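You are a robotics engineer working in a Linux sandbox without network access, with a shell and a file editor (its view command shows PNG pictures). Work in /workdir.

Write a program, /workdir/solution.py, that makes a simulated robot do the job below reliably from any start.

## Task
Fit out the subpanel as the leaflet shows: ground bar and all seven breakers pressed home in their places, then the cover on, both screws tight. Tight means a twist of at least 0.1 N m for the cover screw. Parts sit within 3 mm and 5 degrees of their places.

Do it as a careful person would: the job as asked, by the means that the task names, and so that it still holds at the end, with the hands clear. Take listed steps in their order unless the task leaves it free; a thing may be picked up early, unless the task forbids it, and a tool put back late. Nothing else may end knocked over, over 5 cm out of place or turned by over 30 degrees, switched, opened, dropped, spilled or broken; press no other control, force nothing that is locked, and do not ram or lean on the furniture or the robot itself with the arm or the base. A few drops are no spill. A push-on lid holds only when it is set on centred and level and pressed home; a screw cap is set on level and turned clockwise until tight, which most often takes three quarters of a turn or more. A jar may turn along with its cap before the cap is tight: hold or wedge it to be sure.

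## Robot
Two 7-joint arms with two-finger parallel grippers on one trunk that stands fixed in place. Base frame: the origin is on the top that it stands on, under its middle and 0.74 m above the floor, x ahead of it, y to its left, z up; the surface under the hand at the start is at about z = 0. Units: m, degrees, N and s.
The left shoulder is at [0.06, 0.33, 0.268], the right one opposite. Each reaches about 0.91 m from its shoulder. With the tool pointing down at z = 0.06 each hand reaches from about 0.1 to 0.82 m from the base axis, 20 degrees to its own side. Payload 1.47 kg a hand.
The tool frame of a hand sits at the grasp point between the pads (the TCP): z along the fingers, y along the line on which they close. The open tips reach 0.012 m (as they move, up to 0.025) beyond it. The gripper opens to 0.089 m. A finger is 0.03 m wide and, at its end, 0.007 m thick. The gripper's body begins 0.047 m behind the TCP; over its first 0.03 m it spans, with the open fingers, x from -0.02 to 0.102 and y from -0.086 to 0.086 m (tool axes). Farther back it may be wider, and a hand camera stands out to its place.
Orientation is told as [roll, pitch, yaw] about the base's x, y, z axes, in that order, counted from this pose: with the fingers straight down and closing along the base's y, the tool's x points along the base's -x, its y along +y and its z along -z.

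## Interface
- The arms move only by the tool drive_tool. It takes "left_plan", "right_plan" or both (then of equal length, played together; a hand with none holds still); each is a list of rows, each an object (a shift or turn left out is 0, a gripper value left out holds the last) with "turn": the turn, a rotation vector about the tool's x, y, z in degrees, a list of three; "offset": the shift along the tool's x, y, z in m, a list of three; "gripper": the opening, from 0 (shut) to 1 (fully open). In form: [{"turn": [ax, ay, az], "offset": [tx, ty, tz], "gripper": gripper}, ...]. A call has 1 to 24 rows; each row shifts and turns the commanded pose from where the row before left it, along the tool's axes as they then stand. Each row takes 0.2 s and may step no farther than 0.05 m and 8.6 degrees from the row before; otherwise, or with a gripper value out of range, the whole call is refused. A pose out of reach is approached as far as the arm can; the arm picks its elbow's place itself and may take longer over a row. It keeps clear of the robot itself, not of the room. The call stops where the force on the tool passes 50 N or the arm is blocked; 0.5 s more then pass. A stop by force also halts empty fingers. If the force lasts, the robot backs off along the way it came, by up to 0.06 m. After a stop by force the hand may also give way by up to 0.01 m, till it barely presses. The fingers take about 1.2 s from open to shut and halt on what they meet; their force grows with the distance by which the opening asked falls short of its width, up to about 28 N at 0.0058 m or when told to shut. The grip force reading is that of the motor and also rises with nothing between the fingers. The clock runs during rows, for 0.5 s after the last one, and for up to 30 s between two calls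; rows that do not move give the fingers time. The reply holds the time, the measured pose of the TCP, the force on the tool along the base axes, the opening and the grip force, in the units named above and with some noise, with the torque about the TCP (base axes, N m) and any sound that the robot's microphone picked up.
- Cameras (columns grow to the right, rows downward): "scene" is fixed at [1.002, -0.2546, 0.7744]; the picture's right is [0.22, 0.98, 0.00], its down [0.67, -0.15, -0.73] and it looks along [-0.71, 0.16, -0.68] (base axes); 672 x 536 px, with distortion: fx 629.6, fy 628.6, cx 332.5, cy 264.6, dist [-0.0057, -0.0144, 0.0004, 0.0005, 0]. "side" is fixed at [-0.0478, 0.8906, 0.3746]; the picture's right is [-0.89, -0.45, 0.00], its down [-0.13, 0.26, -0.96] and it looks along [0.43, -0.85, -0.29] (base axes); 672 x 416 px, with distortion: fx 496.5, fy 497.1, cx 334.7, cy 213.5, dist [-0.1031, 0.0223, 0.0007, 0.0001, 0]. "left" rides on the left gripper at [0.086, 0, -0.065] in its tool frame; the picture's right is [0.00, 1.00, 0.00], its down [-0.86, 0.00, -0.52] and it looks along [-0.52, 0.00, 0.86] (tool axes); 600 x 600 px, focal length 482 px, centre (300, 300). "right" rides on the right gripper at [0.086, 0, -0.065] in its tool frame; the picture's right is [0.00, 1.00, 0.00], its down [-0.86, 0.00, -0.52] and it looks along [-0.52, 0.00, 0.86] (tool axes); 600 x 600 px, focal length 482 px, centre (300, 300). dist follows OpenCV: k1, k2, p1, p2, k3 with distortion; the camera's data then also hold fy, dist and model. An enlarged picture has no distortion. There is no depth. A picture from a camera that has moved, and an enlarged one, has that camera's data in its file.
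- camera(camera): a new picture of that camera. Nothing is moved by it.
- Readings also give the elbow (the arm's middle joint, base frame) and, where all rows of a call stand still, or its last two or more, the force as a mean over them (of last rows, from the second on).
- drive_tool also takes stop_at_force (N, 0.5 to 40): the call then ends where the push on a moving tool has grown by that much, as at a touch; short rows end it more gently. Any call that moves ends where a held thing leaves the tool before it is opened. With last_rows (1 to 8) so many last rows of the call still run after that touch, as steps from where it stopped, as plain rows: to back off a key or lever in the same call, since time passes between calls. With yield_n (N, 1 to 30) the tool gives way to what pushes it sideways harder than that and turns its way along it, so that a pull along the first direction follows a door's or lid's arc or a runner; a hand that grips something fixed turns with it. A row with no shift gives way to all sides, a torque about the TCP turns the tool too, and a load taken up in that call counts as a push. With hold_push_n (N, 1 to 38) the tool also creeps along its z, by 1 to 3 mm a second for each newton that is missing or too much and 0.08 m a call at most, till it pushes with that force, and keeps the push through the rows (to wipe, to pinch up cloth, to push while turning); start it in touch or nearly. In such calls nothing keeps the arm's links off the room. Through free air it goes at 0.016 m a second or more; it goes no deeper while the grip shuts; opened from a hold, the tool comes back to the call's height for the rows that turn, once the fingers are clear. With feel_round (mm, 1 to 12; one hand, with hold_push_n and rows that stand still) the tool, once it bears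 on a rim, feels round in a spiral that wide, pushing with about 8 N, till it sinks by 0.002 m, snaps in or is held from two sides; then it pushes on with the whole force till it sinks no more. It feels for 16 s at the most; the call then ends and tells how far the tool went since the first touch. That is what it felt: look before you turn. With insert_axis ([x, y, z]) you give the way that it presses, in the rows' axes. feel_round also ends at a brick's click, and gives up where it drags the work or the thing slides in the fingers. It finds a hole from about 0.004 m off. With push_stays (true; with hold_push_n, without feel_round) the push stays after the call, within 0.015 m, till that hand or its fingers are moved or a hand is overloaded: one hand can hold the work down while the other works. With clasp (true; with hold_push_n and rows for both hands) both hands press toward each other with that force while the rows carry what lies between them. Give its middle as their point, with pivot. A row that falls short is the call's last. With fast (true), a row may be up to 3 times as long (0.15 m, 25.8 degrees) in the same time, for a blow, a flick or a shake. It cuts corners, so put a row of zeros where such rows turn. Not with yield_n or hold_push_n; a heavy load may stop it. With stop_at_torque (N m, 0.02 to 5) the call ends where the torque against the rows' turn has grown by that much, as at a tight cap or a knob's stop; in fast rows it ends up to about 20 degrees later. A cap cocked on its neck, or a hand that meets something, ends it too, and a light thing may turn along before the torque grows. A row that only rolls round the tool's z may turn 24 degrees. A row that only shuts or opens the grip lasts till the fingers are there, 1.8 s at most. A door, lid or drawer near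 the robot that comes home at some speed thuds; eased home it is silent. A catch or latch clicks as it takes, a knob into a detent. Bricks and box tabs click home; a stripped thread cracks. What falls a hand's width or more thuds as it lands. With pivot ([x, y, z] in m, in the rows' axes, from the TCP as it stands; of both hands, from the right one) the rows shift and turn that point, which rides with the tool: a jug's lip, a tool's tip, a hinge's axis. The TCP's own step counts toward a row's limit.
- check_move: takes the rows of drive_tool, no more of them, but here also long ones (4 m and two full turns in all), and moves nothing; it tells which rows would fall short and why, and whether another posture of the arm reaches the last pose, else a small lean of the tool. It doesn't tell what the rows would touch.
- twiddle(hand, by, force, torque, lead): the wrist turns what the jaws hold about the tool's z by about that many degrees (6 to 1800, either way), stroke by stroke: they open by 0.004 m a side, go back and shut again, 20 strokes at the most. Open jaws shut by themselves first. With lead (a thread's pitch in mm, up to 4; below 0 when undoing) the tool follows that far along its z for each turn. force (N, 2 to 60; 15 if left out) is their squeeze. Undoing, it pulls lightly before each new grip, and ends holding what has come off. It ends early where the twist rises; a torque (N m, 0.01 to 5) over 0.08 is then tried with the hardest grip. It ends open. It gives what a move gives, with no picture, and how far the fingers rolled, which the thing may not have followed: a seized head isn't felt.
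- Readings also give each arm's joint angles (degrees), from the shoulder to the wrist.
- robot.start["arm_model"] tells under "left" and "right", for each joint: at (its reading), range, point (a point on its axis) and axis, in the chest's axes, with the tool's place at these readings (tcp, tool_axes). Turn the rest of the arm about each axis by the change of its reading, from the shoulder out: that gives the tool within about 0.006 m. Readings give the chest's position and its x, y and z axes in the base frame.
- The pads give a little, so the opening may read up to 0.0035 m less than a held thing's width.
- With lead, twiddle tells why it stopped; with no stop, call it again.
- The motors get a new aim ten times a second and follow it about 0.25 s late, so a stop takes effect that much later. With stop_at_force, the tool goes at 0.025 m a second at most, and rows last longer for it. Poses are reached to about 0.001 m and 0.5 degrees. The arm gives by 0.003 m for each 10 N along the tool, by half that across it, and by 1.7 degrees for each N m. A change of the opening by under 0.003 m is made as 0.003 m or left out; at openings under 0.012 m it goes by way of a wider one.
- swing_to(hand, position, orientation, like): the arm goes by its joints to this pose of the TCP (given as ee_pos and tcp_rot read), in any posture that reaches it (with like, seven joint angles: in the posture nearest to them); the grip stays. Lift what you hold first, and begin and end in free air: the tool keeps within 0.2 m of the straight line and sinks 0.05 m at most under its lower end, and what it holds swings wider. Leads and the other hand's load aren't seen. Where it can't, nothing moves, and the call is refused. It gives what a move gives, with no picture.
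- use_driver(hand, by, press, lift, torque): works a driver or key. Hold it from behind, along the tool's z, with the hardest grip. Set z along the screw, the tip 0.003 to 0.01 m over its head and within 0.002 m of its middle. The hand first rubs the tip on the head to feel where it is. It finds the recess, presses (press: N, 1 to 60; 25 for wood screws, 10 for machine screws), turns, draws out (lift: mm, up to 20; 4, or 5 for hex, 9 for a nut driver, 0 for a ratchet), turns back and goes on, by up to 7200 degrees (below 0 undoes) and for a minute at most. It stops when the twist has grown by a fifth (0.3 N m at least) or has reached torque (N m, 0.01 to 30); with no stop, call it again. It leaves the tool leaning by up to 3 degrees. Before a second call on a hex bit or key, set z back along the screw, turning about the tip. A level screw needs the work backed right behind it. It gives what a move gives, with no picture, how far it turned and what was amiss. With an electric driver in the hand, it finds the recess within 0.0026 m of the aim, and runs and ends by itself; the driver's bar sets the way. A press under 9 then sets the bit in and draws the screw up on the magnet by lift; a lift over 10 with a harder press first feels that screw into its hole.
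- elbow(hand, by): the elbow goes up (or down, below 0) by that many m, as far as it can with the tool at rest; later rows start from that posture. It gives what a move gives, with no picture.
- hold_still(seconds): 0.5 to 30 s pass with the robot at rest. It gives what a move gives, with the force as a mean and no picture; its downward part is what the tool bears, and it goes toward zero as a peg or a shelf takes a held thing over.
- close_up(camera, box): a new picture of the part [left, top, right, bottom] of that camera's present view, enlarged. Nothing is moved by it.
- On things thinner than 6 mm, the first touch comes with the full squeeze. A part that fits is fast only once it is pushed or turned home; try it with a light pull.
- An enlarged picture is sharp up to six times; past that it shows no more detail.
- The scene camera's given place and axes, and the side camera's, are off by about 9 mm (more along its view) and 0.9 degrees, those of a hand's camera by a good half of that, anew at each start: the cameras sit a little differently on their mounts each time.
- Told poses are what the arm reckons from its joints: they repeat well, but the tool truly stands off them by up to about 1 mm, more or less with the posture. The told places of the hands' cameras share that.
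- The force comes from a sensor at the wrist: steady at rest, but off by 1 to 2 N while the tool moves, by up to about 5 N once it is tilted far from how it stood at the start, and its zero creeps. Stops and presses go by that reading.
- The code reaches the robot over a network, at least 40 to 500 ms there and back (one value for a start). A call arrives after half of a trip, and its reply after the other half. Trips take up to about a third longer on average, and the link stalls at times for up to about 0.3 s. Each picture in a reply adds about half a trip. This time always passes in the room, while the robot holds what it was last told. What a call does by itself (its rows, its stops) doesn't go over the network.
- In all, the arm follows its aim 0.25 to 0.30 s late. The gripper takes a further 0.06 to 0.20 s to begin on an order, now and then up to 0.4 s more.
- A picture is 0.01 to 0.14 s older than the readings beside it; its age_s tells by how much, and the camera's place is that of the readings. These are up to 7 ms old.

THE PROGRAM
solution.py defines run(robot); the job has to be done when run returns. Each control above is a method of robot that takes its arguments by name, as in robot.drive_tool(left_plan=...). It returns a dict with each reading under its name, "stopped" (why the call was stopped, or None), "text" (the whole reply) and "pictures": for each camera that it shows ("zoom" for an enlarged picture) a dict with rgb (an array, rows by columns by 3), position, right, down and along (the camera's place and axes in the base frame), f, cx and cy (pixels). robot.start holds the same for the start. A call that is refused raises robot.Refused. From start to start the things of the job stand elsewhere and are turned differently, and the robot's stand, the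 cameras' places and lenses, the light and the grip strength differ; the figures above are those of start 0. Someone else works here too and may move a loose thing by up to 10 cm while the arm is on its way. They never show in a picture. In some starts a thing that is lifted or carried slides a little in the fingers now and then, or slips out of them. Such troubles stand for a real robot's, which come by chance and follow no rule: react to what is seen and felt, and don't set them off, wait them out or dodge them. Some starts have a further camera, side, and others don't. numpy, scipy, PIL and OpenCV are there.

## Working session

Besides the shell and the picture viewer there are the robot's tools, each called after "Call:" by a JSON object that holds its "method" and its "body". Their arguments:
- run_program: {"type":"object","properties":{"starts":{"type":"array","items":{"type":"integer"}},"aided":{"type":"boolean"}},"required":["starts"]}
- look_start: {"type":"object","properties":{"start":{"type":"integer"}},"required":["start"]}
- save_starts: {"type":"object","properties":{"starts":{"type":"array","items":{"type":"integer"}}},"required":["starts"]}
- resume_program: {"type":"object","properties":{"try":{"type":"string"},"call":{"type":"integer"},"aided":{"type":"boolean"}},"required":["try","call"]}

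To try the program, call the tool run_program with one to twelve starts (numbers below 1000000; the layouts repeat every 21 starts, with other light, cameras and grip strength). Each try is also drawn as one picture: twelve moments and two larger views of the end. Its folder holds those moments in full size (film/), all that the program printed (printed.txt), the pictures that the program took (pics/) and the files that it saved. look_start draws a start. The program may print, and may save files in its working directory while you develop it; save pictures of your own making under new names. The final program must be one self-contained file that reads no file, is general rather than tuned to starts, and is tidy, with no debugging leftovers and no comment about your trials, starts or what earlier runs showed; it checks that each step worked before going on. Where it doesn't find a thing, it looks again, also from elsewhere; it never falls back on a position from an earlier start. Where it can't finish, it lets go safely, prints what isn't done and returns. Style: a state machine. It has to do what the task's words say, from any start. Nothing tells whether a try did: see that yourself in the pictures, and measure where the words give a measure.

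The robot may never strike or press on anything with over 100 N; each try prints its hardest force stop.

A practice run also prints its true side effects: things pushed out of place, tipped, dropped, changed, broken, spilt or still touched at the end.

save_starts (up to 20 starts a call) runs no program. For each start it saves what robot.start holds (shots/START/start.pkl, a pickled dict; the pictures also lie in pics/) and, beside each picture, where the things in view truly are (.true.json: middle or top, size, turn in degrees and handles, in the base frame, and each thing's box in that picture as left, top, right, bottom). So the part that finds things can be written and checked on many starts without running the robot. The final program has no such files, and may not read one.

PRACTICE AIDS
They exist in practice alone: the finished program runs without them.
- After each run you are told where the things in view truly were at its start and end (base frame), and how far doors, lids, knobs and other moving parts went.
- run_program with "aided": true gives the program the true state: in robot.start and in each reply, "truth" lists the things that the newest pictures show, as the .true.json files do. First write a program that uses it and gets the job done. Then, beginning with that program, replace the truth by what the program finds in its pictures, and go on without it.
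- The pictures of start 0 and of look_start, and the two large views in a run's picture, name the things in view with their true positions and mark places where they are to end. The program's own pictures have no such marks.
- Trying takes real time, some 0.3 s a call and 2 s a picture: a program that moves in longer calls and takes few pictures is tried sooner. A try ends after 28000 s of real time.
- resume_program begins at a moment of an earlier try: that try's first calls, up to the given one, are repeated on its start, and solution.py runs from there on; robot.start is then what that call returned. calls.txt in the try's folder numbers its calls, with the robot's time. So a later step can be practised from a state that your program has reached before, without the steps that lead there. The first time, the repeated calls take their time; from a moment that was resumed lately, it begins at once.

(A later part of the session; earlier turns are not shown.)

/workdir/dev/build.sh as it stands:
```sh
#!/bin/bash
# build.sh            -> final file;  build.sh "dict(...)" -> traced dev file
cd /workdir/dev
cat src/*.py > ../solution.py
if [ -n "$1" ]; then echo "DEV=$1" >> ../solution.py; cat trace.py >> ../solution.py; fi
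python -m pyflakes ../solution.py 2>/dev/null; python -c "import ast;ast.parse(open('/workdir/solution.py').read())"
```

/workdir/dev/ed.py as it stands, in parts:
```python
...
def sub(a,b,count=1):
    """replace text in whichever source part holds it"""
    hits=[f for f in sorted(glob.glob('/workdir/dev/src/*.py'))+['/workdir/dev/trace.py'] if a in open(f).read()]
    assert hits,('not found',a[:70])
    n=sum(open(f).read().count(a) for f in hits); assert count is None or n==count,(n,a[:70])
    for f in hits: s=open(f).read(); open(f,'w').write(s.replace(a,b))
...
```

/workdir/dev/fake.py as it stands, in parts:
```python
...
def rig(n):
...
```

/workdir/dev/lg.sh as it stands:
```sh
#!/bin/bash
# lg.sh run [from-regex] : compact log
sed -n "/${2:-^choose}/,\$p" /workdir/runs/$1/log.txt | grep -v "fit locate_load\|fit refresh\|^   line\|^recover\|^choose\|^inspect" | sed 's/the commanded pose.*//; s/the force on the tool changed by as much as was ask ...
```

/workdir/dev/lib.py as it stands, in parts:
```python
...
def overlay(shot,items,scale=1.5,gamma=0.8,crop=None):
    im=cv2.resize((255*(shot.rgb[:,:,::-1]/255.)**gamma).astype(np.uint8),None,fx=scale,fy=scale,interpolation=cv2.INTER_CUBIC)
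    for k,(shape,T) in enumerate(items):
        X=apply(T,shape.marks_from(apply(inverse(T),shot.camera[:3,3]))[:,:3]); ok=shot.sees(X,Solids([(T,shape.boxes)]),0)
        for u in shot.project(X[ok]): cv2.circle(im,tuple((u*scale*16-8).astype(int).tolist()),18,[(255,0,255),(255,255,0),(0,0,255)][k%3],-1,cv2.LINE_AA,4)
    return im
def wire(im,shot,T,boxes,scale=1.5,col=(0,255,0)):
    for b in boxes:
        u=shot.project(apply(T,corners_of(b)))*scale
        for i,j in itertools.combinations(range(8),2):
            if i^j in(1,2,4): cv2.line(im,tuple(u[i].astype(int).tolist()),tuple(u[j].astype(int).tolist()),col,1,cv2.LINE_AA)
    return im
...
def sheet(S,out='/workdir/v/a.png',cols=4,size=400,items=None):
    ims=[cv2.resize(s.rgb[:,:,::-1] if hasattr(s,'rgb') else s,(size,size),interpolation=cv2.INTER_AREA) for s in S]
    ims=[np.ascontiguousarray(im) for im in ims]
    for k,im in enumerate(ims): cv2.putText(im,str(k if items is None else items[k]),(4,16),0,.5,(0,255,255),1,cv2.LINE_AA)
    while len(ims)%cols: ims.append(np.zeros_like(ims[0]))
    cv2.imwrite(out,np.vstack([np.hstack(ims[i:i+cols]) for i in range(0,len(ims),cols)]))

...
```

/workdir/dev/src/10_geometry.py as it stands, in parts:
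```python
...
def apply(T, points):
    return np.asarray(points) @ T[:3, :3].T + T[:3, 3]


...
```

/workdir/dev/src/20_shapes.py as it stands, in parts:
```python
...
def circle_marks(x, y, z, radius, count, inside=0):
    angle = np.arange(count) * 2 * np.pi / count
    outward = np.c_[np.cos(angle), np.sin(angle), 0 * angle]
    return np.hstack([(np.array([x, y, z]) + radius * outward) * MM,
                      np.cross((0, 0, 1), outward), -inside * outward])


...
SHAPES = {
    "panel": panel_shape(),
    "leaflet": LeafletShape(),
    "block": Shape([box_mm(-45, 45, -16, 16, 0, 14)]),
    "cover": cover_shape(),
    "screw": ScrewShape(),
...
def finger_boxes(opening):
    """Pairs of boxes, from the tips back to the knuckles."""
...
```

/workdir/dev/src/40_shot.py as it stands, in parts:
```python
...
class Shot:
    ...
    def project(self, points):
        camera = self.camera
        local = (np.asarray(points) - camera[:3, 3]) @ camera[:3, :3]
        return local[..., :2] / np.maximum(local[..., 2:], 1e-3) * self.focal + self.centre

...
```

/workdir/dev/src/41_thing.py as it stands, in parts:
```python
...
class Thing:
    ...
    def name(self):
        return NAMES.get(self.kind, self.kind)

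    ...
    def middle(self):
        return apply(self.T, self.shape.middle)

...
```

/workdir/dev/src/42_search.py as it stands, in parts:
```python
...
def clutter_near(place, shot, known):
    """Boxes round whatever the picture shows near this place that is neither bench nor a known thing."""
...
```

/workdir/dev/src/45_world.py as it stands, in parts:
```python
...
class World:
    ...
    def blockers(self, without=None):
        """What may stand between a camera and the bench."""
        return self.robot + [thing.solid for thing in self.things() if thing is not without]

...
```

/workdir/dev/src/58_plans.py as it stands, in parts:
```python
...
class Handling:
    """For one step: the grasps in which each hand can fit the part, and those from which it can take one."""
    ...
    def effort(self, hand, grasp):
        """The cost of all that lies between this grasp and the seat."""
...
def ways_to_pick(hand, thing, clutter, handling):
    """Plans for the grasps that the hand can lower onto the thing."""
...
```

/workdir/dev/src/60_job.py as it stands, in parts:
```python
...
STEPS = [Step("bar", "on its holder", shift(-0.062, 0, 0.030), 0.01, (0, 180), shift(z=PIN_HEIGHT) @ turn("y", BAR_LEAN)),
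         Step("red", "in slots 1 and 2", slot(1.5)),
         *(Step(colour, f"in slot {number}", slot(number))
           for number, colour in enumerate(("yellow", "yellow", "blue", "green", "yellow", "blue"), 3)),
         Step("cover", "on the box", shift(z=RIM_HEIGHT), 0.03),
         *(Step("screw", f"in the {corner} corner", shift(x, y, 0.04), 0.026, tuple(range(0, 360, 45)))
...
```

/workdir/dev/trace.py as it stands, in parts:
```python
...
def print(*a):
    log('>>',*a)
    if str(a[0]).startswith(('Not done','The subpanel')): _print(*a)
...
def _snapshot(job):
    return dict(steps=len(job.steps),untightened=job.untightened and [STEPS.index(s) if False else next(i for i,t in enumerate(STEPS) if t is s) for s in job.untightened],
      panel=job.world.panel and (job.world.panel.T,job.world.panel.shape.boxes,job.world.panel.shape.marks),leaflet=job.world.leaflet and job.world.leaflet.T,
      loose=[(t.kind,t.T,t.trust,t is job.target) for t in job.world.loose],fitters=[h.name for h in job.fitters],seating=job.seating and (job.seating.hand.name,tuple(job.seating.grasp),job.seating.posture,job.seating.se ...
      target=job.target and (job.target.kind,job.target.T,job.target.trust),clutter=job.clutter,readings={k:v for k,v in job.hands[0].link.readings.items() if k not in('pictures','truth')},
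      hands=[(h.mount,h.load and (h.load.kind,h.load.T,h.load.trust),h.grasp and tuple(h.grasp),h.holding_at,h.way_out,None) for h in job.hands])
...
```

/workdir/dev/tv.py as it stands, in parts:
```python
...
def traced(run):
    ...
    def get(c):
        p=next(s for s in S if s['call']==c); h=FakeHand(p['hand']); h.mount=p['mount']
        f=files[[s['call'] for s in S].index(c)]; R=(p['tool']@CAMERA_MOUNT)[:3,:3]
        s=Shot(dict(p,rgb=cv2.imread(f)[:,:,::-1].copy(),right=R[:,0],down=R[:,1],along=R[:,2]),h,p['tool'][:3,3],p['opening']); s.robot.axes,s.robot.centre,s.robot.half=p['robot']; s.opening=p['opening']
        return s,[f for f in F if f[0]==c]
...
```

```bash
cd /workdir/dev; cat > g2.py <<'EOF'
from fake import *
ims=[];lab=[]
for n in map(int,sys.argv[1:]) if sys.argv[1:] else range(21):
    S,X,W,L,R,hands,close=rig(n); line=f'{n:2d}'; t0=time.process_time()
    cl={th:clutter_near(th.middle,s,W.blockers()) for th,s in close.items()}
    for step in STEPS:
        k=step.kind; res=[]; H=Handling(step,[L,R],hands)
        for th in [t for t in W.loose if t.kind==k]:
            ps=[p for h in hands for p in ways_to_pick(h,th,cl.get(th,[]),H)]; p=min(ps,key=lambda p:p.cost,default=None)
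            res.append((p.cost if p else np.inf,th,p))
        if not res: line+=f' {k[:3]}:NONE'; continue
        c,th,p=min(res,key=lambda r:r[0])
        line+=f" {k[:2]}:{c:.1f}"+(f"{p.hand.name[0]}{p.grasp.width*1000:.0f}" if p else '')+(f"({th.middle[0]:.2f},{th.middle[1]:.2f} e={H.effort(p.hand,p.grasp) if p else 0:.1f})" if c>6 else '')
        if c>6 and th in close and k=='screw':
            im=overlay(close[th],[(th.shape,th.T)],1); wire(im,close[th],np.eye(4),cl[th],1,(0,0,255))
            if p: wire(im,close[th],th.T@p.grasp.G,finger_boxes(p.grasp.opening)[:2],1)
            ims.append(im); lab.append(f'{n} {k} {c:.1f}')
        W.loose.remove(th)
    print(line,round(time.process_time()-t0,1),flush=True)
if ims: sheet(ims[:15],cols=5,size=380,items=lab)
EOF
python g2.py
```

```text
 0 ba:2.3r16 re:2.3l74 ye:1.7l74 ye:4.9l25 bl:1.9l74 gr:2.1r74 ye:5.2l74 bl:4.0l74 co:0.4r14 sc:12.0l24(0.26,0.11 e=9.5) sc:12.9l24(0.48,0.04 e=9.5) 17.1
 1 ba:0.4l12 re:1.8r74 ye:1.6l74 ye:1.6l74 bl:1.7l74 gr:5.4l60 ye:1.7l74 bl:1.7l74 co:0.4r14 sc:4.3l10 sc:6.9l10(0.30,0.06 e=4.4) 23.1
 2 ba:3.8l16 re:3.5l74 ye:3.3l74 ye:3.3l74 bl:3.2l74 gr:3.8l74 ye:3.3l74 bl:5.2l74 co:0.4l14 sc:3.3l10 sc:11.7l24(0.14,0.44 e=9.5) 16.2
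 3 ba:2.3l16 re:3.8r74 ye:1.7l74 ye:1.7r74 bl:2.0l74 gr:1.8l74 ye:4.1l74 bl:6.4r74(0.12,0.01 e=3.4) co:1.1r14 sc:3.3r10 sc:13.7r18(0.02,0.08 e=11.0) 17.6
 4 ba:3.8l16 re:3.5l74 ye:3.2l74 ye:3.3l74 bl:0.5l40 gr:7.5l45(0.48,0.48 e=5.4) ye:3.3l74 bl:3.3l74 co:0.6l14 sc:3.2l10 sc:3.3l10 16.2
 5 ba:5.3l16 re:3.2l74 ye:0.6l40 ye:3.2l74 bl:3.2l74 gr:3.3l74 ye:3.3l74 bl:4.6l74 co:0.7l14 sc:3.2l10 sc:10.9l24(0.28,0.28 e=9.5) 15.4
 6 ba:3.9l16 re:3.3l74 ye:3.2l74 ye:4.8l74 bl:3.2l74 gr:3.2l74 ye:5.6l45 bl:3.3l74 co:0.5l14 sc:3.3l10 sc:3.3l10 16.7
 7 ba:2.3l16 re:2.1r74 ye:1.7r74 ye:1.7l74 bl:1.8l74 gr:5.3l45 ye:4.3l74 bl:6.3r45(0.16,0.24 e=5.1) co:0.6l14 sc:3.4l10 sc:11.8l10(0.12,0.02 e=9.0) 18.2
 8 ba:16.1l16(0.45,0.43 e=6.6) re:3.3l74 ye:3.2l74 ye:3.2l74 bl:3.2l74 gr:5.4l74 ye:3.3l74 bl:3.2l74 co:0.4l14 sc:3.3l10 sc:6.3l10(0.40,0.52 e=4.4) 15.7
 9 ba:3.8l16 re:3.5l74 ye:3.3l74 ye:3.3l74 bl:3.2l74 gr:3.3l74 ye:4.0l74 bl:5.6l74 co:0.5l14 sc:11.2l10(0.14,0.21 e=9.0) sc:14.6l5(0.45,0.45 e=9.5) 15.3
10 ba:2.4r16 re:1.8l74 ye:4.2l74 ye:4.2r74 bl:1.7l74 gr:5.9l74 ye:5.3l74 bl:1.7l74 co:0.4r14 sc:3.3r10 sc:3.4l10 18.5
11 ba:2.3l16 re:1.7l74 ye:1.7l74 ye:3.8r74 bl:1.7r74 gr:6.1r45(0.23,0.38 e=5.1) ye:4.7l74 bl:4.4l60 co:1.5r14 sc:3.9r10 sc:4.1l10 16.3
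12 ba:4.1l12 re:1.8l74 ye:1.7l74 ye:2.0l74 bl:1.9l74 gr:3.1r74 ye:4.2l74 bl:2.7l74 co:2.1r14 sc:3.9r10 sc:5.1r10 22.7
13 ba:2.3l16 re:1.7l74 ye:3.2r74 ye:5.0l74 bl:1.8l74 gr:1.9r74 ye:5.1l74 bl:2.1r74 co:0.6l14 sc:12.3r10(0.10,0.04 e=9.0) sc:15.9r24(0.24,0.07 e=9.5) 16.9
14 ba:4.0r16 re:1.7l74 ye:3.4l74 ye:4.5l60 bl:1.7r74 gr:1.7l74 ye:4.5l60 bl:5.2r74 co:0.8r14 sc:3.3r10 sc:3.4r10 18.4
15 ba:3.8l16 re:6.9l45(0.64,0.80 e=5.1) ye:3.2l74 ye:3.3l74 bl:3.3l74 gr:3.3l74 ye:3.3l74 bl:6.4l74(0.11,0.46 e=3.1) co:1.0l14 sc:3.3l10 sc:6.1l10(0.44,0.49 e=3.4) 14.4
16 ba:2.3l16 re:4.3l74 ye:1.7l74 ye:1.9l74 bl:1.6l74 gr:1.7l74 ye:2.4l74 bl:3.7l74 co:0.4r14 sc:11.0l24(0.41,0.33 e=9.5) sc:12.1l5(0.14,0.24 e=9.5) 20.4
17 ba:3.8l16 re:3.2l74 ye:3.2l74 ye:3.2l74 bl:3.2l74 gr:3.2l74 ye:3.3l74 bl:3.4l74 co:0.4l14 sc:3.5l10 sc:13.6l24(0.24,0.61 e=9.5) 15.5
18 ba:5.9l16 re:3.3l74 ye:3.2l74 ye:3.3l74 bl:3.2l74 gr:3.3l74 ye:3.3l74 bl:4.2l74 co:1.3l14 sc:3.2l10 sc:4.3l10 16.2
19 ba:2.2l16 re:1.7l74 ye:1.6l74 ye:3.0l74 bl:1.7l74 gr:5.1l74 ye:4.3l60 bl:1.7l74 co:0.5r14 sc:3.3l10 sc:4.3l10 25.7
20 ba:2.3l16 re:3.4l74 ye:1.6l74 ye:1.7l74 bl:1.9l74 gr:1.7l74 ye:1.8l74 bl:2.5l74 co:0.5r14 sc:4.2l10 sc:4.4l10 21.1
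```

```bash
cd /workdir/dev; ./build.sh "dict(setbacks=4)"
```

```text
(no output)
```

Call:
{"method": "run_program", "body": {"starts": [0,1,4,10,14,20]}}

```text
start 0: the program crashed; ended at 1012 s after 624 calls; force stops 0; side effects: none; picture: runs/024_start0/film.png
truly, at the start (base frame, m): steel cover middle [0.38, -0.362, 0.011], turned -92.0 degrees; red double breaker middle [0.446, 0.112, 0.027], turned -174.0 degrees; yellow breaker middle [0.346, 0.17, 0.013], turned -94.0 degrees; yellow breaker middle [0.121, 0.165, 0.013], turned 101.0 degrees; blue breaker middle [0.097, -0.103, 0.013], turned 48.0 degrees; green breaker middle [0.222, 0.183, 0.013], turned -159.0 degrees; yellow breaker middle [0.221, 0.288, 0.035], turned -74.0 degrees; blue breaker middle [0.213, 0.381, 0.013], turned -139.0 degrees; ground bar middle [0.342, 0.304, 0.006], turned 69.0 degrees; cover screw middle [0.475, 0.036, 0.004], turned -5.0 degrees; cover screw middle [0.261, 0.107, 0.004], turned 39.0 degrees; subpanel leaflet middle [0.6, -0.035, 0.133], turned -91.0 degrees; subpanel screwdriver middle [0.215, -0.126, 0.015], turned -76.0 degrees; screw block middle [0.208, 0.068, 0.007], turned -90.0 degrees
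truly, at the end (base frame, m): steel cover middle [0.346, -0.06, 0.069], turned -90.0 degrees; red double breaker middle [0.345, 0.024, 0.047], turned -90.0 degrees; yellow breaker middle [0.345, -0.018, 0.047], turned -90.0 degrees; yellow breaker middle [0.345, -0.13, 0.047], turned -90.0 degrees; blue breaker middle [0.345, -0.074, 0.047], turned -90.0 degrees; green breaker middle [0.345, -0.102, 0.047], turned -90.0 degrees; yellow breaker middle [0.345, -0.046, 0.047], turned -90.0 degrees; blue breaker middle [0.345, -0.158, 0.047], turned -90.0 degrees; ground bar middle [0.283, -0.06, 0.038], turned 90.0 degrees; cover screw middle [0.276, 0.065, 0.058], turned -112.0 degrees; cover screw middle [0.261, 0.106, 0.004], turned -19.0 degrees; screw block middle [0.208, 0.068, 0.007], turned -90.0 degrees; subpanel screwdriver middle [0.215, -0.126, 0.015], turned -76.0 degrees; subpanel leaflet middle [0.6, -0.035, 0.133], turned -91.0 degrees
Traceback (most recent call last):
  File "solution.py", line 2316, in run
    try: job.run()
         ~~~~~~~^^
  File "solution.py", line 1802, in run
    state = state()
  File "solution.py", line 2300, in g
    _SNAP[_N[0]]=(name,_snapshot(self)); pickle.dump(_SNAP,open('snap.pkl','wb')); pickle.dump((_SHOTS,_FITS,_J.get('truth')),open('trace.pkl','wb'))
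                                         ~~~~~~~~~~~^^^^^^^^^^^^^^^^^^^^^^^^^^^^^
_pickle.PicklingError: Can't pickle <class '<run_path>.Step'>: import of module '<run_path>' failed

start 1: the program crashed; ended at 1124 s after 609 calls; force stops 0; side effects: none; picture: runs/024_start1/film.png
truly, at the start (base frame, m): steel cover middle [0.327, -0.083, 0.011], turned -168.0 degrees; red double breaker middle [0.472, 0.193, 0.027], turned 97.0 degrees; yellow breaker middle [0.126, 0.643, 0.013], turned -57.0 degrees; yellow breaker middle [0.401, 0.602, 0.013], turned 124.0 degrees; blue breaker middle [0.373, 0.462, 0.013], turned -82.0 degrees; green breaker middle [0.47, 0.35, 0.013], turned -154.0 degrees; yellow breaker middle [0.602, 0.555, 0.013], turned 141.0 degrees; blue breaker middle [0.277, 0.533, 0.013], turned -73.0 degrees; ground bar middle [0.473, 0.524, 0.008], turned -78.0 degrees; cover screw middle [0.288, 0.419, 0.004], turned -39.0 degrees; cover screw middle [0.304, 0.057, 0.004], turned 167.0 degrees; subpanel screwdriver middle [0.206, 0.143, 0.015], turned -60.0 degrees; subpanel leaflet middle [0.624, 0.24, 0.133], turned -90.0 degrees; red handwheel middle [0.38, -0.237, 0.01], turned -90.0 degrees; blue handwheel middle [0.45, -0.237, 0.01], turned -90.0 degrees; blue handwheel middle [0.31, -0.237, 0.01], turned -90.0 degrees
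truly, at the end (base frame, m): steel cover middle [0.346, 0.24, 0.069], turned -90.0 degrees; red double breaker middle [0.345, 0.324, 0.047], turned -90.0 degrees; yellow breaker middle [0.345, 0.17, 0.047], turned -90.0 degrees; yellow breaker middle [0.345, 0.254, 0.047], turned -90.0 degrees; blue breaker middle [0.345, 0.226, 0.047], turned -90.0 degrees; green breaker middle [0.345, 0.198, 0.047], turned -90.0 degrees; yellow breaker middle [0.345, 0.282, 0.047], turned -90.0 degrees; blue breaker middle [0.345, 0.142, 0.047], turned -90.0 degrees; ground bar middle [0.283, 0.24, 0.038], turned -90.0 degrees; cover screw middle [0.276, 0.365, 0.058], turned 9.0 degrees; cover screw middle [0.304, 0.057, 0.004], turned 167.0 degrees; screw block middle [0.208, 0.368, 0.007], turned -90.0 degrees; subpanel screwdriver middle [0.206, 0.143, 0.015], turned -60.0 degrees; water manifold middle [0.331, -0.64, 0.039], turned -90.0 degrees; subpanel leaflet middle [0.624, 0.24, 0.133], turned -90.0 degrees; valve cartridge middle [0.315, -0.382, 0.028], turned -90.0 degrees
Traceback (most recent call last):
  File "solution.py", line 2316, in run
    try: job.run()
         ~~~~~~~^^
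  File "solution.py", line 1802, in run
    state = state()
  File "solution.py", line 2300, in g
    _SNAP[_N[0]]=(name,_snapshot(self)); pickle.dump(_SNAP,open('snap.pkl','wb')); pickle.dump((_SHOTS,_FITS,_J.get('truth')),open('trace.pkl','wb'))
                                         ~~~~~~~~~~~^^^^^^^^^^^^^^^^^^^^^^^^^^^^^
_pickle.PicklingError: Can't pickle <class '<run_path>.Step'>: import of module '<run_path>' failed

start 4: the program ran to its end; ended at 1031 s after 582 calls; force stops 0; side effects: none; picture: runs/024_start4/film.png
truly, at the start (base frame, m): steel cover middle [0.319, 0.102, 0.011], turned -5.0 degrees; red double breaker middle [0.24, 0.816, 0.027], turned -3.0 degrees; yellow breaker middle [0.073, 0.653, 0.013], turned 24.0 degrees; yellow breaker middle [0.357, 0.824, 0.013], turned -28.0 degrees; blue breaker middle [0.109, 0.819, 0.013], turned -48.0 degrees; green breaker middle [0.479, 0.477, 0.013], turned 45.0 degrees; yellow breaker middle [0.231, 0.7, 0.013], turned 39.0 degrees; blue breaker middle [0.342, 0.657, 0.035], turned 100.0 degrees; ground bar middle [0.527, 0.742, 0.006], turned 61.0 degrees; cover screw middle [0.417, 0.723, 0.004], turned 139.0 degrees; cover screw middle [0.475, 0.602, 0.004], turned 1.0 degrees; blue handwheel middle [0.45, -0.037, 0.01], turned -90.0 degrees; red handwheel middle [0.38, -0.037, 0.01], turned -90.0 degrees; bonnet nut middle [0.45, -0.107, 0.008], turned -90.0 degrees; blue handwheel middle [0.31, -0.037, 0.01], turned -90.0 degrees; bonnet nut middle [0.38, -0.107, 0.008], turned -90.0 degrees
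truly, at the end (base frame, m): steel cover middle [0.345, 0.44, 0.069], turned -90.0 degrees; red double breaker middle [0.345, 0.524, 0.047], turned -90.0 degrees; yellow breaker middle [0.345, 0.482, 0.047], turned -90.0 degrees; yellow breaker middle [0.345, 0.454, 0.047], turned -90.0 degrees; blue breaker middle [0.345, 0.426, 0.047], turned -90.0 degrees; green breaker middle [0.345, 0.398, 0.047], turned -89.0 degrees; yellow breaker middle [0.345, 0.37, 0.047], turned -90.0 degrees; blue breaker middle [0.345, 0.342, 0.047], turned -90.0 degrees; ground bar middle [0.283, 0.44, 0.038], turned 90.0 degrees; cover screw middle [0.417, 0.723, 0.004], turned 139.0 degrees; cover screw middle [0.475, 0.602, 0.004], turned 1.0 degrees; subpanel screwdriver middle [0.172, 0.348, 0.015], turned -99.0 degrees; red handwheel middle [0.24, -0.037, 0.01], turned -90.0 degrees; blue handwheel middle [0.31, -0.037, 0.01], turned -90.0 degrees; screw block middle [0.208, 0.568, 0.007], turned -90.0 degrees; red handwheel middle [0.38, -0.037, 0.01], turned -90.0 degrees
dev stop

start 10: the program ran to its end; ended at 174 s after 97 calls; force stops 0; side effects: none; picture: runs/024_start10/film.png
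truly, at the start (base frame, m): steel cover middle [0.38, -0.3, 0.011], turned -172.0 degrees; red double breaker middle [0.587, 0.344, 0.027], turned 63.0 degrees; yellow breaker middle [0.13, 0.036, 0.013], turned -89.0 degrees; yellow breaker middle [0.213, 0.372, 0.013], turned -147.0 degrees; blue breaker middle [0.446, 0.347, 0.013], turned -97.0 degrees; green breaker middle [0.091, 0.193, 0.013], turned 71.0 degrees; yellow breaker middle [0.221, 0.26, 0.013], turned 22.0 degrees; blue breaker middle [0.357, 0.464, 0.013], turned 1.0 degrees; ground bar middle [0.315, 0.326, 0.006], turned 79.0 degrees; cover screw middle [0.136, 0.108, 0.004], turned -101.0 degrees; cover screw middle [0.368, 0.362, 0.004], turned 119.0 degrees; subpanel leaflet middle [0.615, 0.05, 0.133], turned -91.0 degrees; subpanel screwdriver middle [0.22, -0.046, 0.015], turned -87.0 degrees; screw block middle [0.208, 0.168, 0.007], turned -90.0 degrees
truly, at the end (base frame, m): steel cover middle [0.38, -0.3, 0.011], turned -172.0 degrees; red double breaker middle [0.587, 0.344, 0.027], turned 63.0 degrees; yellow breaker middle [0.13, 0.036, 0.013], turned -89.0 degrees; yellow breaker middle [0.213, 0.372, 0.013], turned -147.0 degrees; blue breaker middle [0.446, 0.347, 0.013], turned -97.0 degrees; green breaker middle [0.091, 0.193, 0.013], turned 71.0 degrees; yellow breaker middle [0.221, 0.26, 0.013], turned 22.0 degrees; blue breaker middle [0.357, 0.464, 0.013], turned 1.0 degrees; ground bar middle [0.285, 0.04, 0.043], turned 88.0 degrees; cover screw middle [0.136, 0.108, 0.004], turned -101.0 degrees; cover screw middle [0.368, 0.362, 0.004], turned 119.0 degrees; subpanel screwdriver middle [0.22, -0.046, 0.015], turned -87.0 degrees; screw block middle [0.208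, 0.168, 0.007], turned -90.0 degrees; blue handwheel middle [0.31, -0.437, 0.01], turned -90.0 degrees; red handwheel middle [0.24, -0.437, 0.01], turned -90.0 degrees; red handwheel middle [0.38, -0.437, 0.01], turned -90.0 degrees
dev stop

start 14: the program ran to its end; ended at 335 s after 188 calls; force stops 0; side effects: pb range is still touched; picture: runs/024_start14/film.png
truly, at the start (base frame, m): steel cover middle [0.436, -0.387, 0.011], turned 0.0 degrees; red double breaker middle [0.469, 0.221, 0.027], turned 12.0 degrees; yellow breaker middle [0.1, -0.106, 0.013], turned -41.0 degrees; yellow breaker middle [0.033, 0.16, 0.013], turned -160.0 degrees; blue breaker middle [0.108, 0.052, 0.013], turned 128.0 degrees; green breaker middle [0.377, 0.319, 0.013], turned -77.0 degrees; yellow breaker middle [0.578, 0.242, 0.013], turned -87.0 degrees; blue breaker middle [0.342, 0.167, 0.013], turned 11.0 degrees; ground bar middle [0.205, 0.322, 0.006], turned -29.0 degrees; cover screw middle [0.279, 0.282, 0.004], turned -164.0 degrees; cover screw middle [0.233, 0.216, 0.004], turned -173.0 degrees; subpanel leaflet middle [0.592, -0.051, 0.133], turned -96.0 degrees; subpanel screwdriver middle [0.215, -0.147, 0.015], turned -84.0 degrees; screw block middle [0.208, 0.068, 0.007], turned -90.0 degrees
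truly, at the end (base frame, m): steel cover middle [0.436, -0.387, 0.011], turned 0.0 degrees; red double breaker middle [0.509, -0.386, 0.11], turned -150.0 degrees; yellow breaker middle [0.1, -0.106, 0.013], turned -41.0 degrees; yellow breaker middle [0.033, 0.16, 0.013], turned -160.0 degrees; blue breaker middle [0.108, 0.052, 0.013], turned 128.0 degrees; green breaker middle [0.377, 0.319, 0.013], turned -77.0 degrees; yellow breaker middle [0.578, 0.242, 0.013], turned -87.0 degrees; blue breaker middle [0.342, 0.167, 0.013], turned 11.0 degrees; ground bar middle [0.283, -0.06, 0.038], turned 90.0 degrees; cover screw middle [0.279, 0.282, 0.004], turned -164.0 degrees; cover screw middle [0.233, 0.216, 0.004], turned -173.0 degrees; blue handwheel middle [0.45, -0.537, 0.01], turned -90.0 degrees; blue handwheel middle [0.31, -0.537, 0.01], turned -90.0 degrees; bonnet nut middle [0.31, -0.607, 0.008], turned -90.0 degrees; red handwheel middle [0.24, -0.537, 0.01], turned -90.0 degrees; valve cartridge middle [0.435, -0.682, 0.028], turned -90.0 degrees
dev stop

start 20: the program crashed; ended at 1127 s after 647 calls; force stops 0; side effects: none; picture: runs/024_start20/film.png
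truly, at the start (base frame, m): steel cover middle [0.305, -0.048, 0.011], turned 177.0 degrees; red double breaker middle [0.282, 0.65, 0.027], turned -79.0 degrees; yellow breaker middle [0.309, 0.552, 0.013], turned 1.0 degrees; yellow breaker middle [0.473, 0.417, 0.013], turned -107.0 degrees; blue breaker middle [0.322, 0.422, 0.013], turned 7.0 degrees; green breaker middle [0.402, 0.529, 0.013], turned -81.0 degrees; yellow breaker middle [0.372, 0.647, 0.013], turned -102.0 degrees; blue breaker middle [0.108, 0.544, 0.013], turned -47.0 degrees; ground bar middle [0.542, 0.648, 0.006], turned -29.0 degrees; cover screw middle [0.212, 0.538, 0.004], turned 83.0 degrees; cover screw middle [0.241, 0.489, 0.004], turned 159.0 degrees; subpanel leaflet middle [0.624, 0.24, 0.133], turned -90.0 degrees; rubber mallet middle [0.81, -0.22, 0.169], turned 90.0 degrees; blue handwheel middle [0.45, -0.237, 0.01], turned -90.0 degrees; red handwheel middle [0.38, -0.237, 0.01], turned -90.0 degrees
truly, at the end (base frame, m): steel cover middle [0.344, 0.24, 0.069], turned -90.0 degrees; red double breaker middle [0.345, 0.324, 0.047], turned -90.0 degrees; yellow breaker middle [0.345, 0.254, 0.047], turned -90.0 degrees; yellow breaker middle [0.345, 0.17, 0.047], turned -90.0 degrees; blue breaker middle [0.345, 0.226, 0.047], turned -90.0 degrees; green breaker middle [0.345, 0.198, 0.047], turned -90.0 degrees; yellow breaker middle [0.345, 0.282, 0.047], turned -90.0 degrees; blue breaker middle [0.345, 0.142, 0.047], turned -90.0 degrees; ground bar middle [0.283, 0.24, 0.038], turned 90.0 degrees; cover screw middle [0.277, 0.365, 0.058], turned 21.0 degrees; cover screw middle [0.241, 0.489, 0.004], turned 159.0 degrees; screw block middle [0.208, 0.368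, 0.007], turned -90.0 degrees; subpanel screwdriver middle [0.16, 0.196, 0.015], turned -90.0 degrees; red handwheel middle [0.38, -0.237, 0.01], turned -90.0 degrees; blue handwheel middle [0.45, -0.237, 0.01], turned -90.0 degrees; blue handwheel middle [0.31, -0.237, 0.01], turned -90.0 degrees
Traceback (most recent call last):
  File "solution.py", line 2316, in run
    try: job.run()
         ~~~~~~~^^
  File "solution.py", line 1802, in run
    state = state()
  File "solution.py", line 2300, in g
    _SNAP[_N[0]]=(name,_snapshot(self)); pickle.dump(_SNAP,open('snap.pkl','wb')); pickle.dump((_SHOTS,_FITS,_J.get('truth')),open('trace.pkl','wb'))
                                         ~~~~~~~~~~~^^^^^^^^^^^^^^^^^^^^^^^^^^^^^
_pickle.PicklingError: Can't pickle <class '<run_path>.Step'>: import of module '<run_path>' failed
```

```bash
cd /workdir/dev; python - <<'EOF'
s=open('trace.py').read()
s=s.replace("untightened=job.untightened and [STEPS.index(s) if False else next(i for i,t in enumerate(STEPS) if t is s) for s in job.untightened]","untightened=[next(i for i,t in enumerate(STEPS) if t is s) for s in job.untightened]")
open('trace.py','w').write(s)
EOF
for r in 0 1 4 10 14 20; do echo == $r; grep ">>" ../runs/024_start$r/log.txt | grep -v " is in \| is on " | cut -c1-200; done; ./lg.sh 024_start10 | tail -50
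```

```text
== 0
>> Setback: the left hand was stopped: stopped in row 3 (left hand): the held thing left the tool; the commanded pose is now the measured one.
>> Setback: the green breaker does not lie as it did.
>> Setback: the green breaker is not where it was seen.
>> Setback: the left hand has missed the screw and closed to 5 mm.
>> Setback: the screw is not where it was seen.
== 1
>> Setback: the left hand has missed the ground bar and closed to 0 mm.
>> Setback: the ground bar is not where it was seen.
>> Setback: the screw is not where it was seen.
>> Setback: the screw does not go in.
>> Setback: the screw does not go in.
== 4
>> Setback: the left hand was stopped: stopped in row 3 (left hand): the held thing left the tool; the commanded pose is now the measured one.
>> Setback: the left arm was stopped on its way: stopped (left hand): the held thing left the tool; the commanded pose is now the measured one.
>> Setback: the left hand was stopped: stopped in row 3 (left hand): the held thing left the tool; the commanded pose is now the measured one.
>> Setback: the right arm was stopped on its way: stopped (right hand): the held thing left the tool; the commanded pose is now the measured one.
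>> Setback: the screw is not where it was seen.
>> Setback: the screw is not where it was seen.
>> Setback: the screw is not where it was seen.
>> Setback: the screw is not where it was seen.
>> Setback: the screw is not where it was seen.
== 10
>> Setback: the ground bar does not sit on its holder.
>> Setback: there is no way to pick up the ground bar.
>> Setback: there is no way to pick up the ground bar.
>> Setback: there is no way to pick up the ground bar.
>> Setback: there is no way to pick up the ground bar.
== 14
>> Setback: the red breaker has left the right hand.
>> Setback: the red breaker is not where it was seen.
>> Setback: the red breaker is not where it was seen.
== 20
>> Setback: the left hand was stopped: stopped in row 3 (left hand): the held thing left the tool; the commanded pose is now the measured one.
>> Setback: the left arm was stopped on its way: stopped (left hand): the held thing left the tool; the commanded pose is now the measured one.
>> Setback: the screw is not where it was seen.
pick call 53 t 112
   fit pick bar pic56 share 1.00 d[-0.2  0.2 -0. ] a0.1
   feel right left [-0.4  0.2  0.6] a0.4 F[ 0.2  0.  -0.3]
   close_on right bar 16.1/16.0 at [307.9 288.2  26.1] lean 0 G [20.8 38.   8. ] r[ 90.   0. -90.] F[ 0.2 -0.2 -0.3]
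regrip call 61 t 126
   locate_load right by right d[-0.5  0.   0.9] a1.1 trust 1.0
   locate_load right by right d[ 0.2 -0.4 -1.3] a1.3 trust 1.0
   locate_load right by left d[ 1.2 -0.6  0.2] a0.7 trust 1.0
   feel left left [-0.5  0.2  0. ] a0.3 F[-0.3 -0.1 -0.2]
   close_on left bar 12.0/12.0 at [ 239.2 -164.3  185.6] lean 34 G [ 0.   0.  33.5] r[180.   0.  90.] F[-0.3  0.2 -0.1]
regrip call 74 t 146
   locate_load left by left d[ 0.  -0.   0.8] a1.2 trust 1.0
carry call 75 t 146
   locate_load left by left d[0.1 0.  0.1] a0.2 trust 1.0
   fit panel_in panel pic77 share 0.96 d[-0.1  0.3 -0.1] a0.0
   feel left left [0.2 0.3 0.6] a0.3 F[-0.3  0.  -0.2]
seat_bar call 80 t 156
   locate_load left by left d[ 1.   0.  -0.8] a0.4 trust 1.0
   fit panel_in panel pic81 share 1.00 d[-0.1 -0.  -0.2] a0.0
   feel left left [ 0.4  0.  -0.4] a0.2 F[0.6 0.7 2.9]
check call 86 t 163
   fit panel_in panel pic89 share 1.00 d[-0.   0.2 -0.2] a0.1
   fit check bar pic89 share 1.00 d[ 2.5 -0.   4.4] a2.2
>> Setback: the ground bar does not sit on its holder.
pick call 91 t 168
>> Setback: there is no way to pick up the ground bar.
pick call 93 t 170
>> Setback: there is no way to pick up the ground bar.
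pick call 95 t 172
>> Setback: there is no way to pick up the ground bar.
pick call 97 t 173
>> Setback: there is no way to pick up the ground bar.
```

```bash
cd /workdir/dev; cat mv.py tv.py; python mv.py 024_start10:77 024_start10:81 024_start10:89 024_start10:89:raw
```

```text
"""mv.py run:call[:k] ... pictures with the k-th (default best) fit"""
from tv import *
ims=[]; labs=[]
for a in sys.argv[1:]:
    run,c,*k=a.split(':'); run=glob.glob(f'/workdir/runs/{run}*' if '_' not in run else f'/workdir/runs/{run}')[0].split('/')[-1]
    get,S,F=traced(run); s,fs=get(int(c)); fs=[f for f in fs if f[1] in SHAPES and f[1]!='panel']
    sel=[] if k==['raw'] or not fs else [fs[int(k[0]) if k else -1]]
    im=overlay(s,[(SHAPES[f[1]],f[3]) for f in sel],900/s.size[0],0.6); ims.append(im); labs.append(a)
n=len(ims); cols=min(n,3) if n<=6 else 4; sheet(ims,cols=cols,size={1:900,2:750,3:560,4:420}[cols],items=labs)
"""tv.py run call [call..] : traced pictures with their fits"""
from lib import *
def traced(run):
    d=f'/workdir/runs/{run}'; S,F,tr=pickle.load(open(d+'/trace.pkl','rb')); out={}
    files=sorted(glob.glob(d+'/pics/*.png'),key=lambda f:int(os.path.basename(f).split('_')[0]))[-len(S):]
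    def get(c):
        p=next(s for s in S if s['call']==c); h=FakeHand(p['hand']); h.mount=p['mount']
        f=files[[s['call'] for s in S].index(c)]; R=(p['tool']@CAMERA_MOUNT)[:3,:3]
        s=Shot(dict(p,rgb=cv2.imread(f)[:,:,::-1].copy(),right=R[:,0],down=R[:,1],along=R[:,2]),h,p['tool'][:3,3],p['opening']); s.robot.axes,s.robot.centre,s.robot.half=p['robot']; s.opening=p['opening']
        return s,[f for f in F if f[0]==c]
    return get,S,F
if __name__=='__main__':
    get,S,F=traced(sys.argv[1]); ims=[]; cs=[int(a) for a in sys.argv[2:] if a.isdigit()]; full='full' in sys.argv
    for c in cs:
        s,fs=get(c); fs={f[1]:f for f in fs[::-1]}.values()
        sc=1200/s.size[0]; im=overlay(s,[] if 'raw' in sys.argv else [(SHAPES.get(k,SHAPES['panel']),T2) for _,k,T,T2,w in fs],sc,0.7)
        main=[f for f in fs if f[1]!='panel+' and f[1]!='panel']
        if main and not full:
            u=s.project(apply(main[0][3],corners_of(SHAPES[main[0][1]].bounds)))*sc; m=(u.min(0)+u.max(0))/2; r=int(min(max(np.ptp(u,axis=0).max()*.62,150),600)); m=np.clip(m,r,1200-r).astype(int); im=im[m[1]-r:m[1]+r,m[0]-r:m[0]+r]
        ims.append(im)
    n=len(cs); cols=min(n,3) if n<=6 else 4; sheet(ims,cols=cols,size={1:900,2:750,3:600,4:450}[cols],items=cs)
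```

View /workdir/v/a.png

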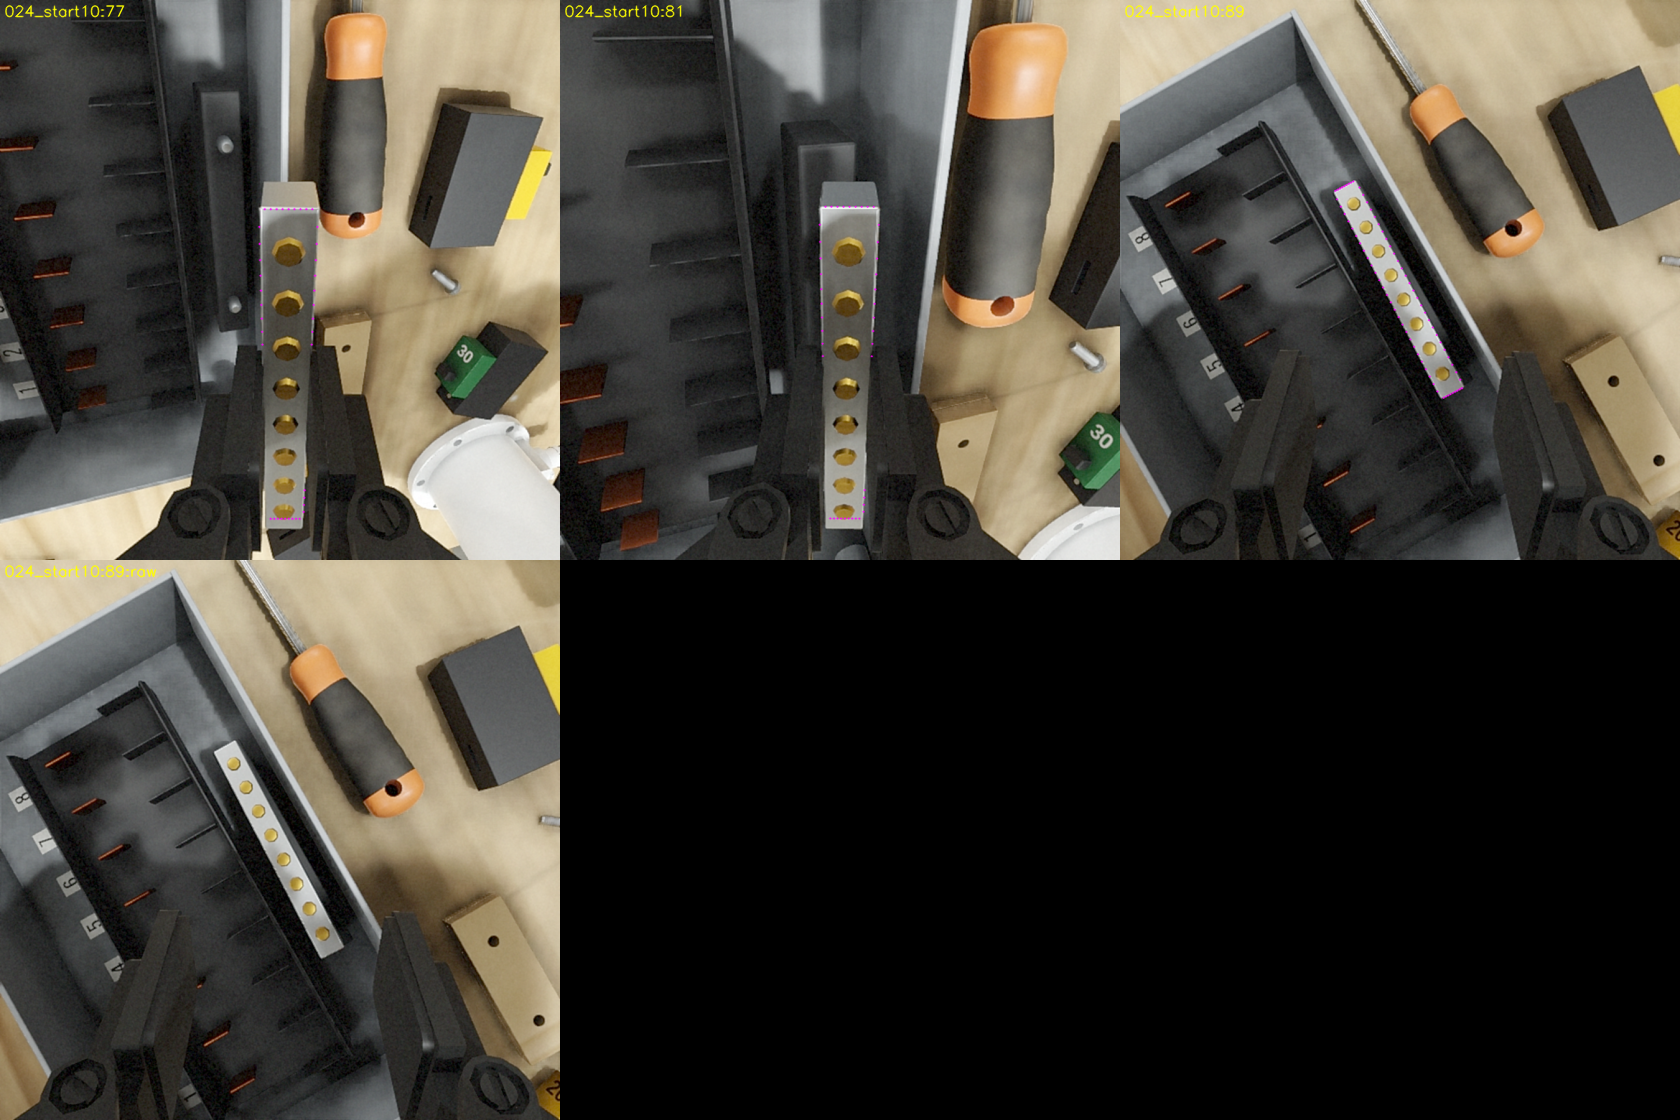

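```bash
cd /workdir/dev; cat > h1.py <<'EOF'
from tv import *
ims=[]
for a in sys.argv[1:]:
    run,c=a.split(':'); get,S,F=traced(run); s,fs=get(int(c)); f=[f for f in fs if f[1]=='bar'][-1]
    sc=3
    im=overlay(s,[(SHAPES['bar'],f[3])],sc,0.7)
    for y in np.linspace(-45,45,8):
        for z,col in((16,(255,0,0)),(18,(0,255,0))):
            for u in s.project(apply(f[3],circle_marks(0,y,z,3.4,16)[:,:3])): cv2.circle(im,tuple((u*sc*16-8).astype(int).tolist()),18,col,-1,cv2.LINE_AA,4)
    ims.append(im[550:1800,780:1080])
cv2.imwrite('../v/a.png',np.hstack(ims))
EOF
for r in 0 1 4 14 20; do grep -A2 "^seat_bar" ../runs/024_start$r/log.txt | head -2 | tail -1; done
```

```text
   fit locate_load bar pic79 share 1.00 d[ 0.1 -0.2  0.3] a0.3
   fit locate_load bar pic78 share 1.00 d[-0.1  0.   0.1] a0.2
   fit locate_load bar pic80 share 1.00 d[0.3 0.7 1.2] a0.5
   fit locate_load bar pic81 share 1.00 d[-0.1 -0.1  0.2] a0.1
   fit locate_load bar pic80 share 1.00 d[0.2 0.4 0.6] a0.4
```

```bash
cd /workdir/dev; python h1.py 024_start10:81 024_start0:79 024_start1:78 024_start4:80 024_start14:81 024_start20:80
```

```text
(no output)
```

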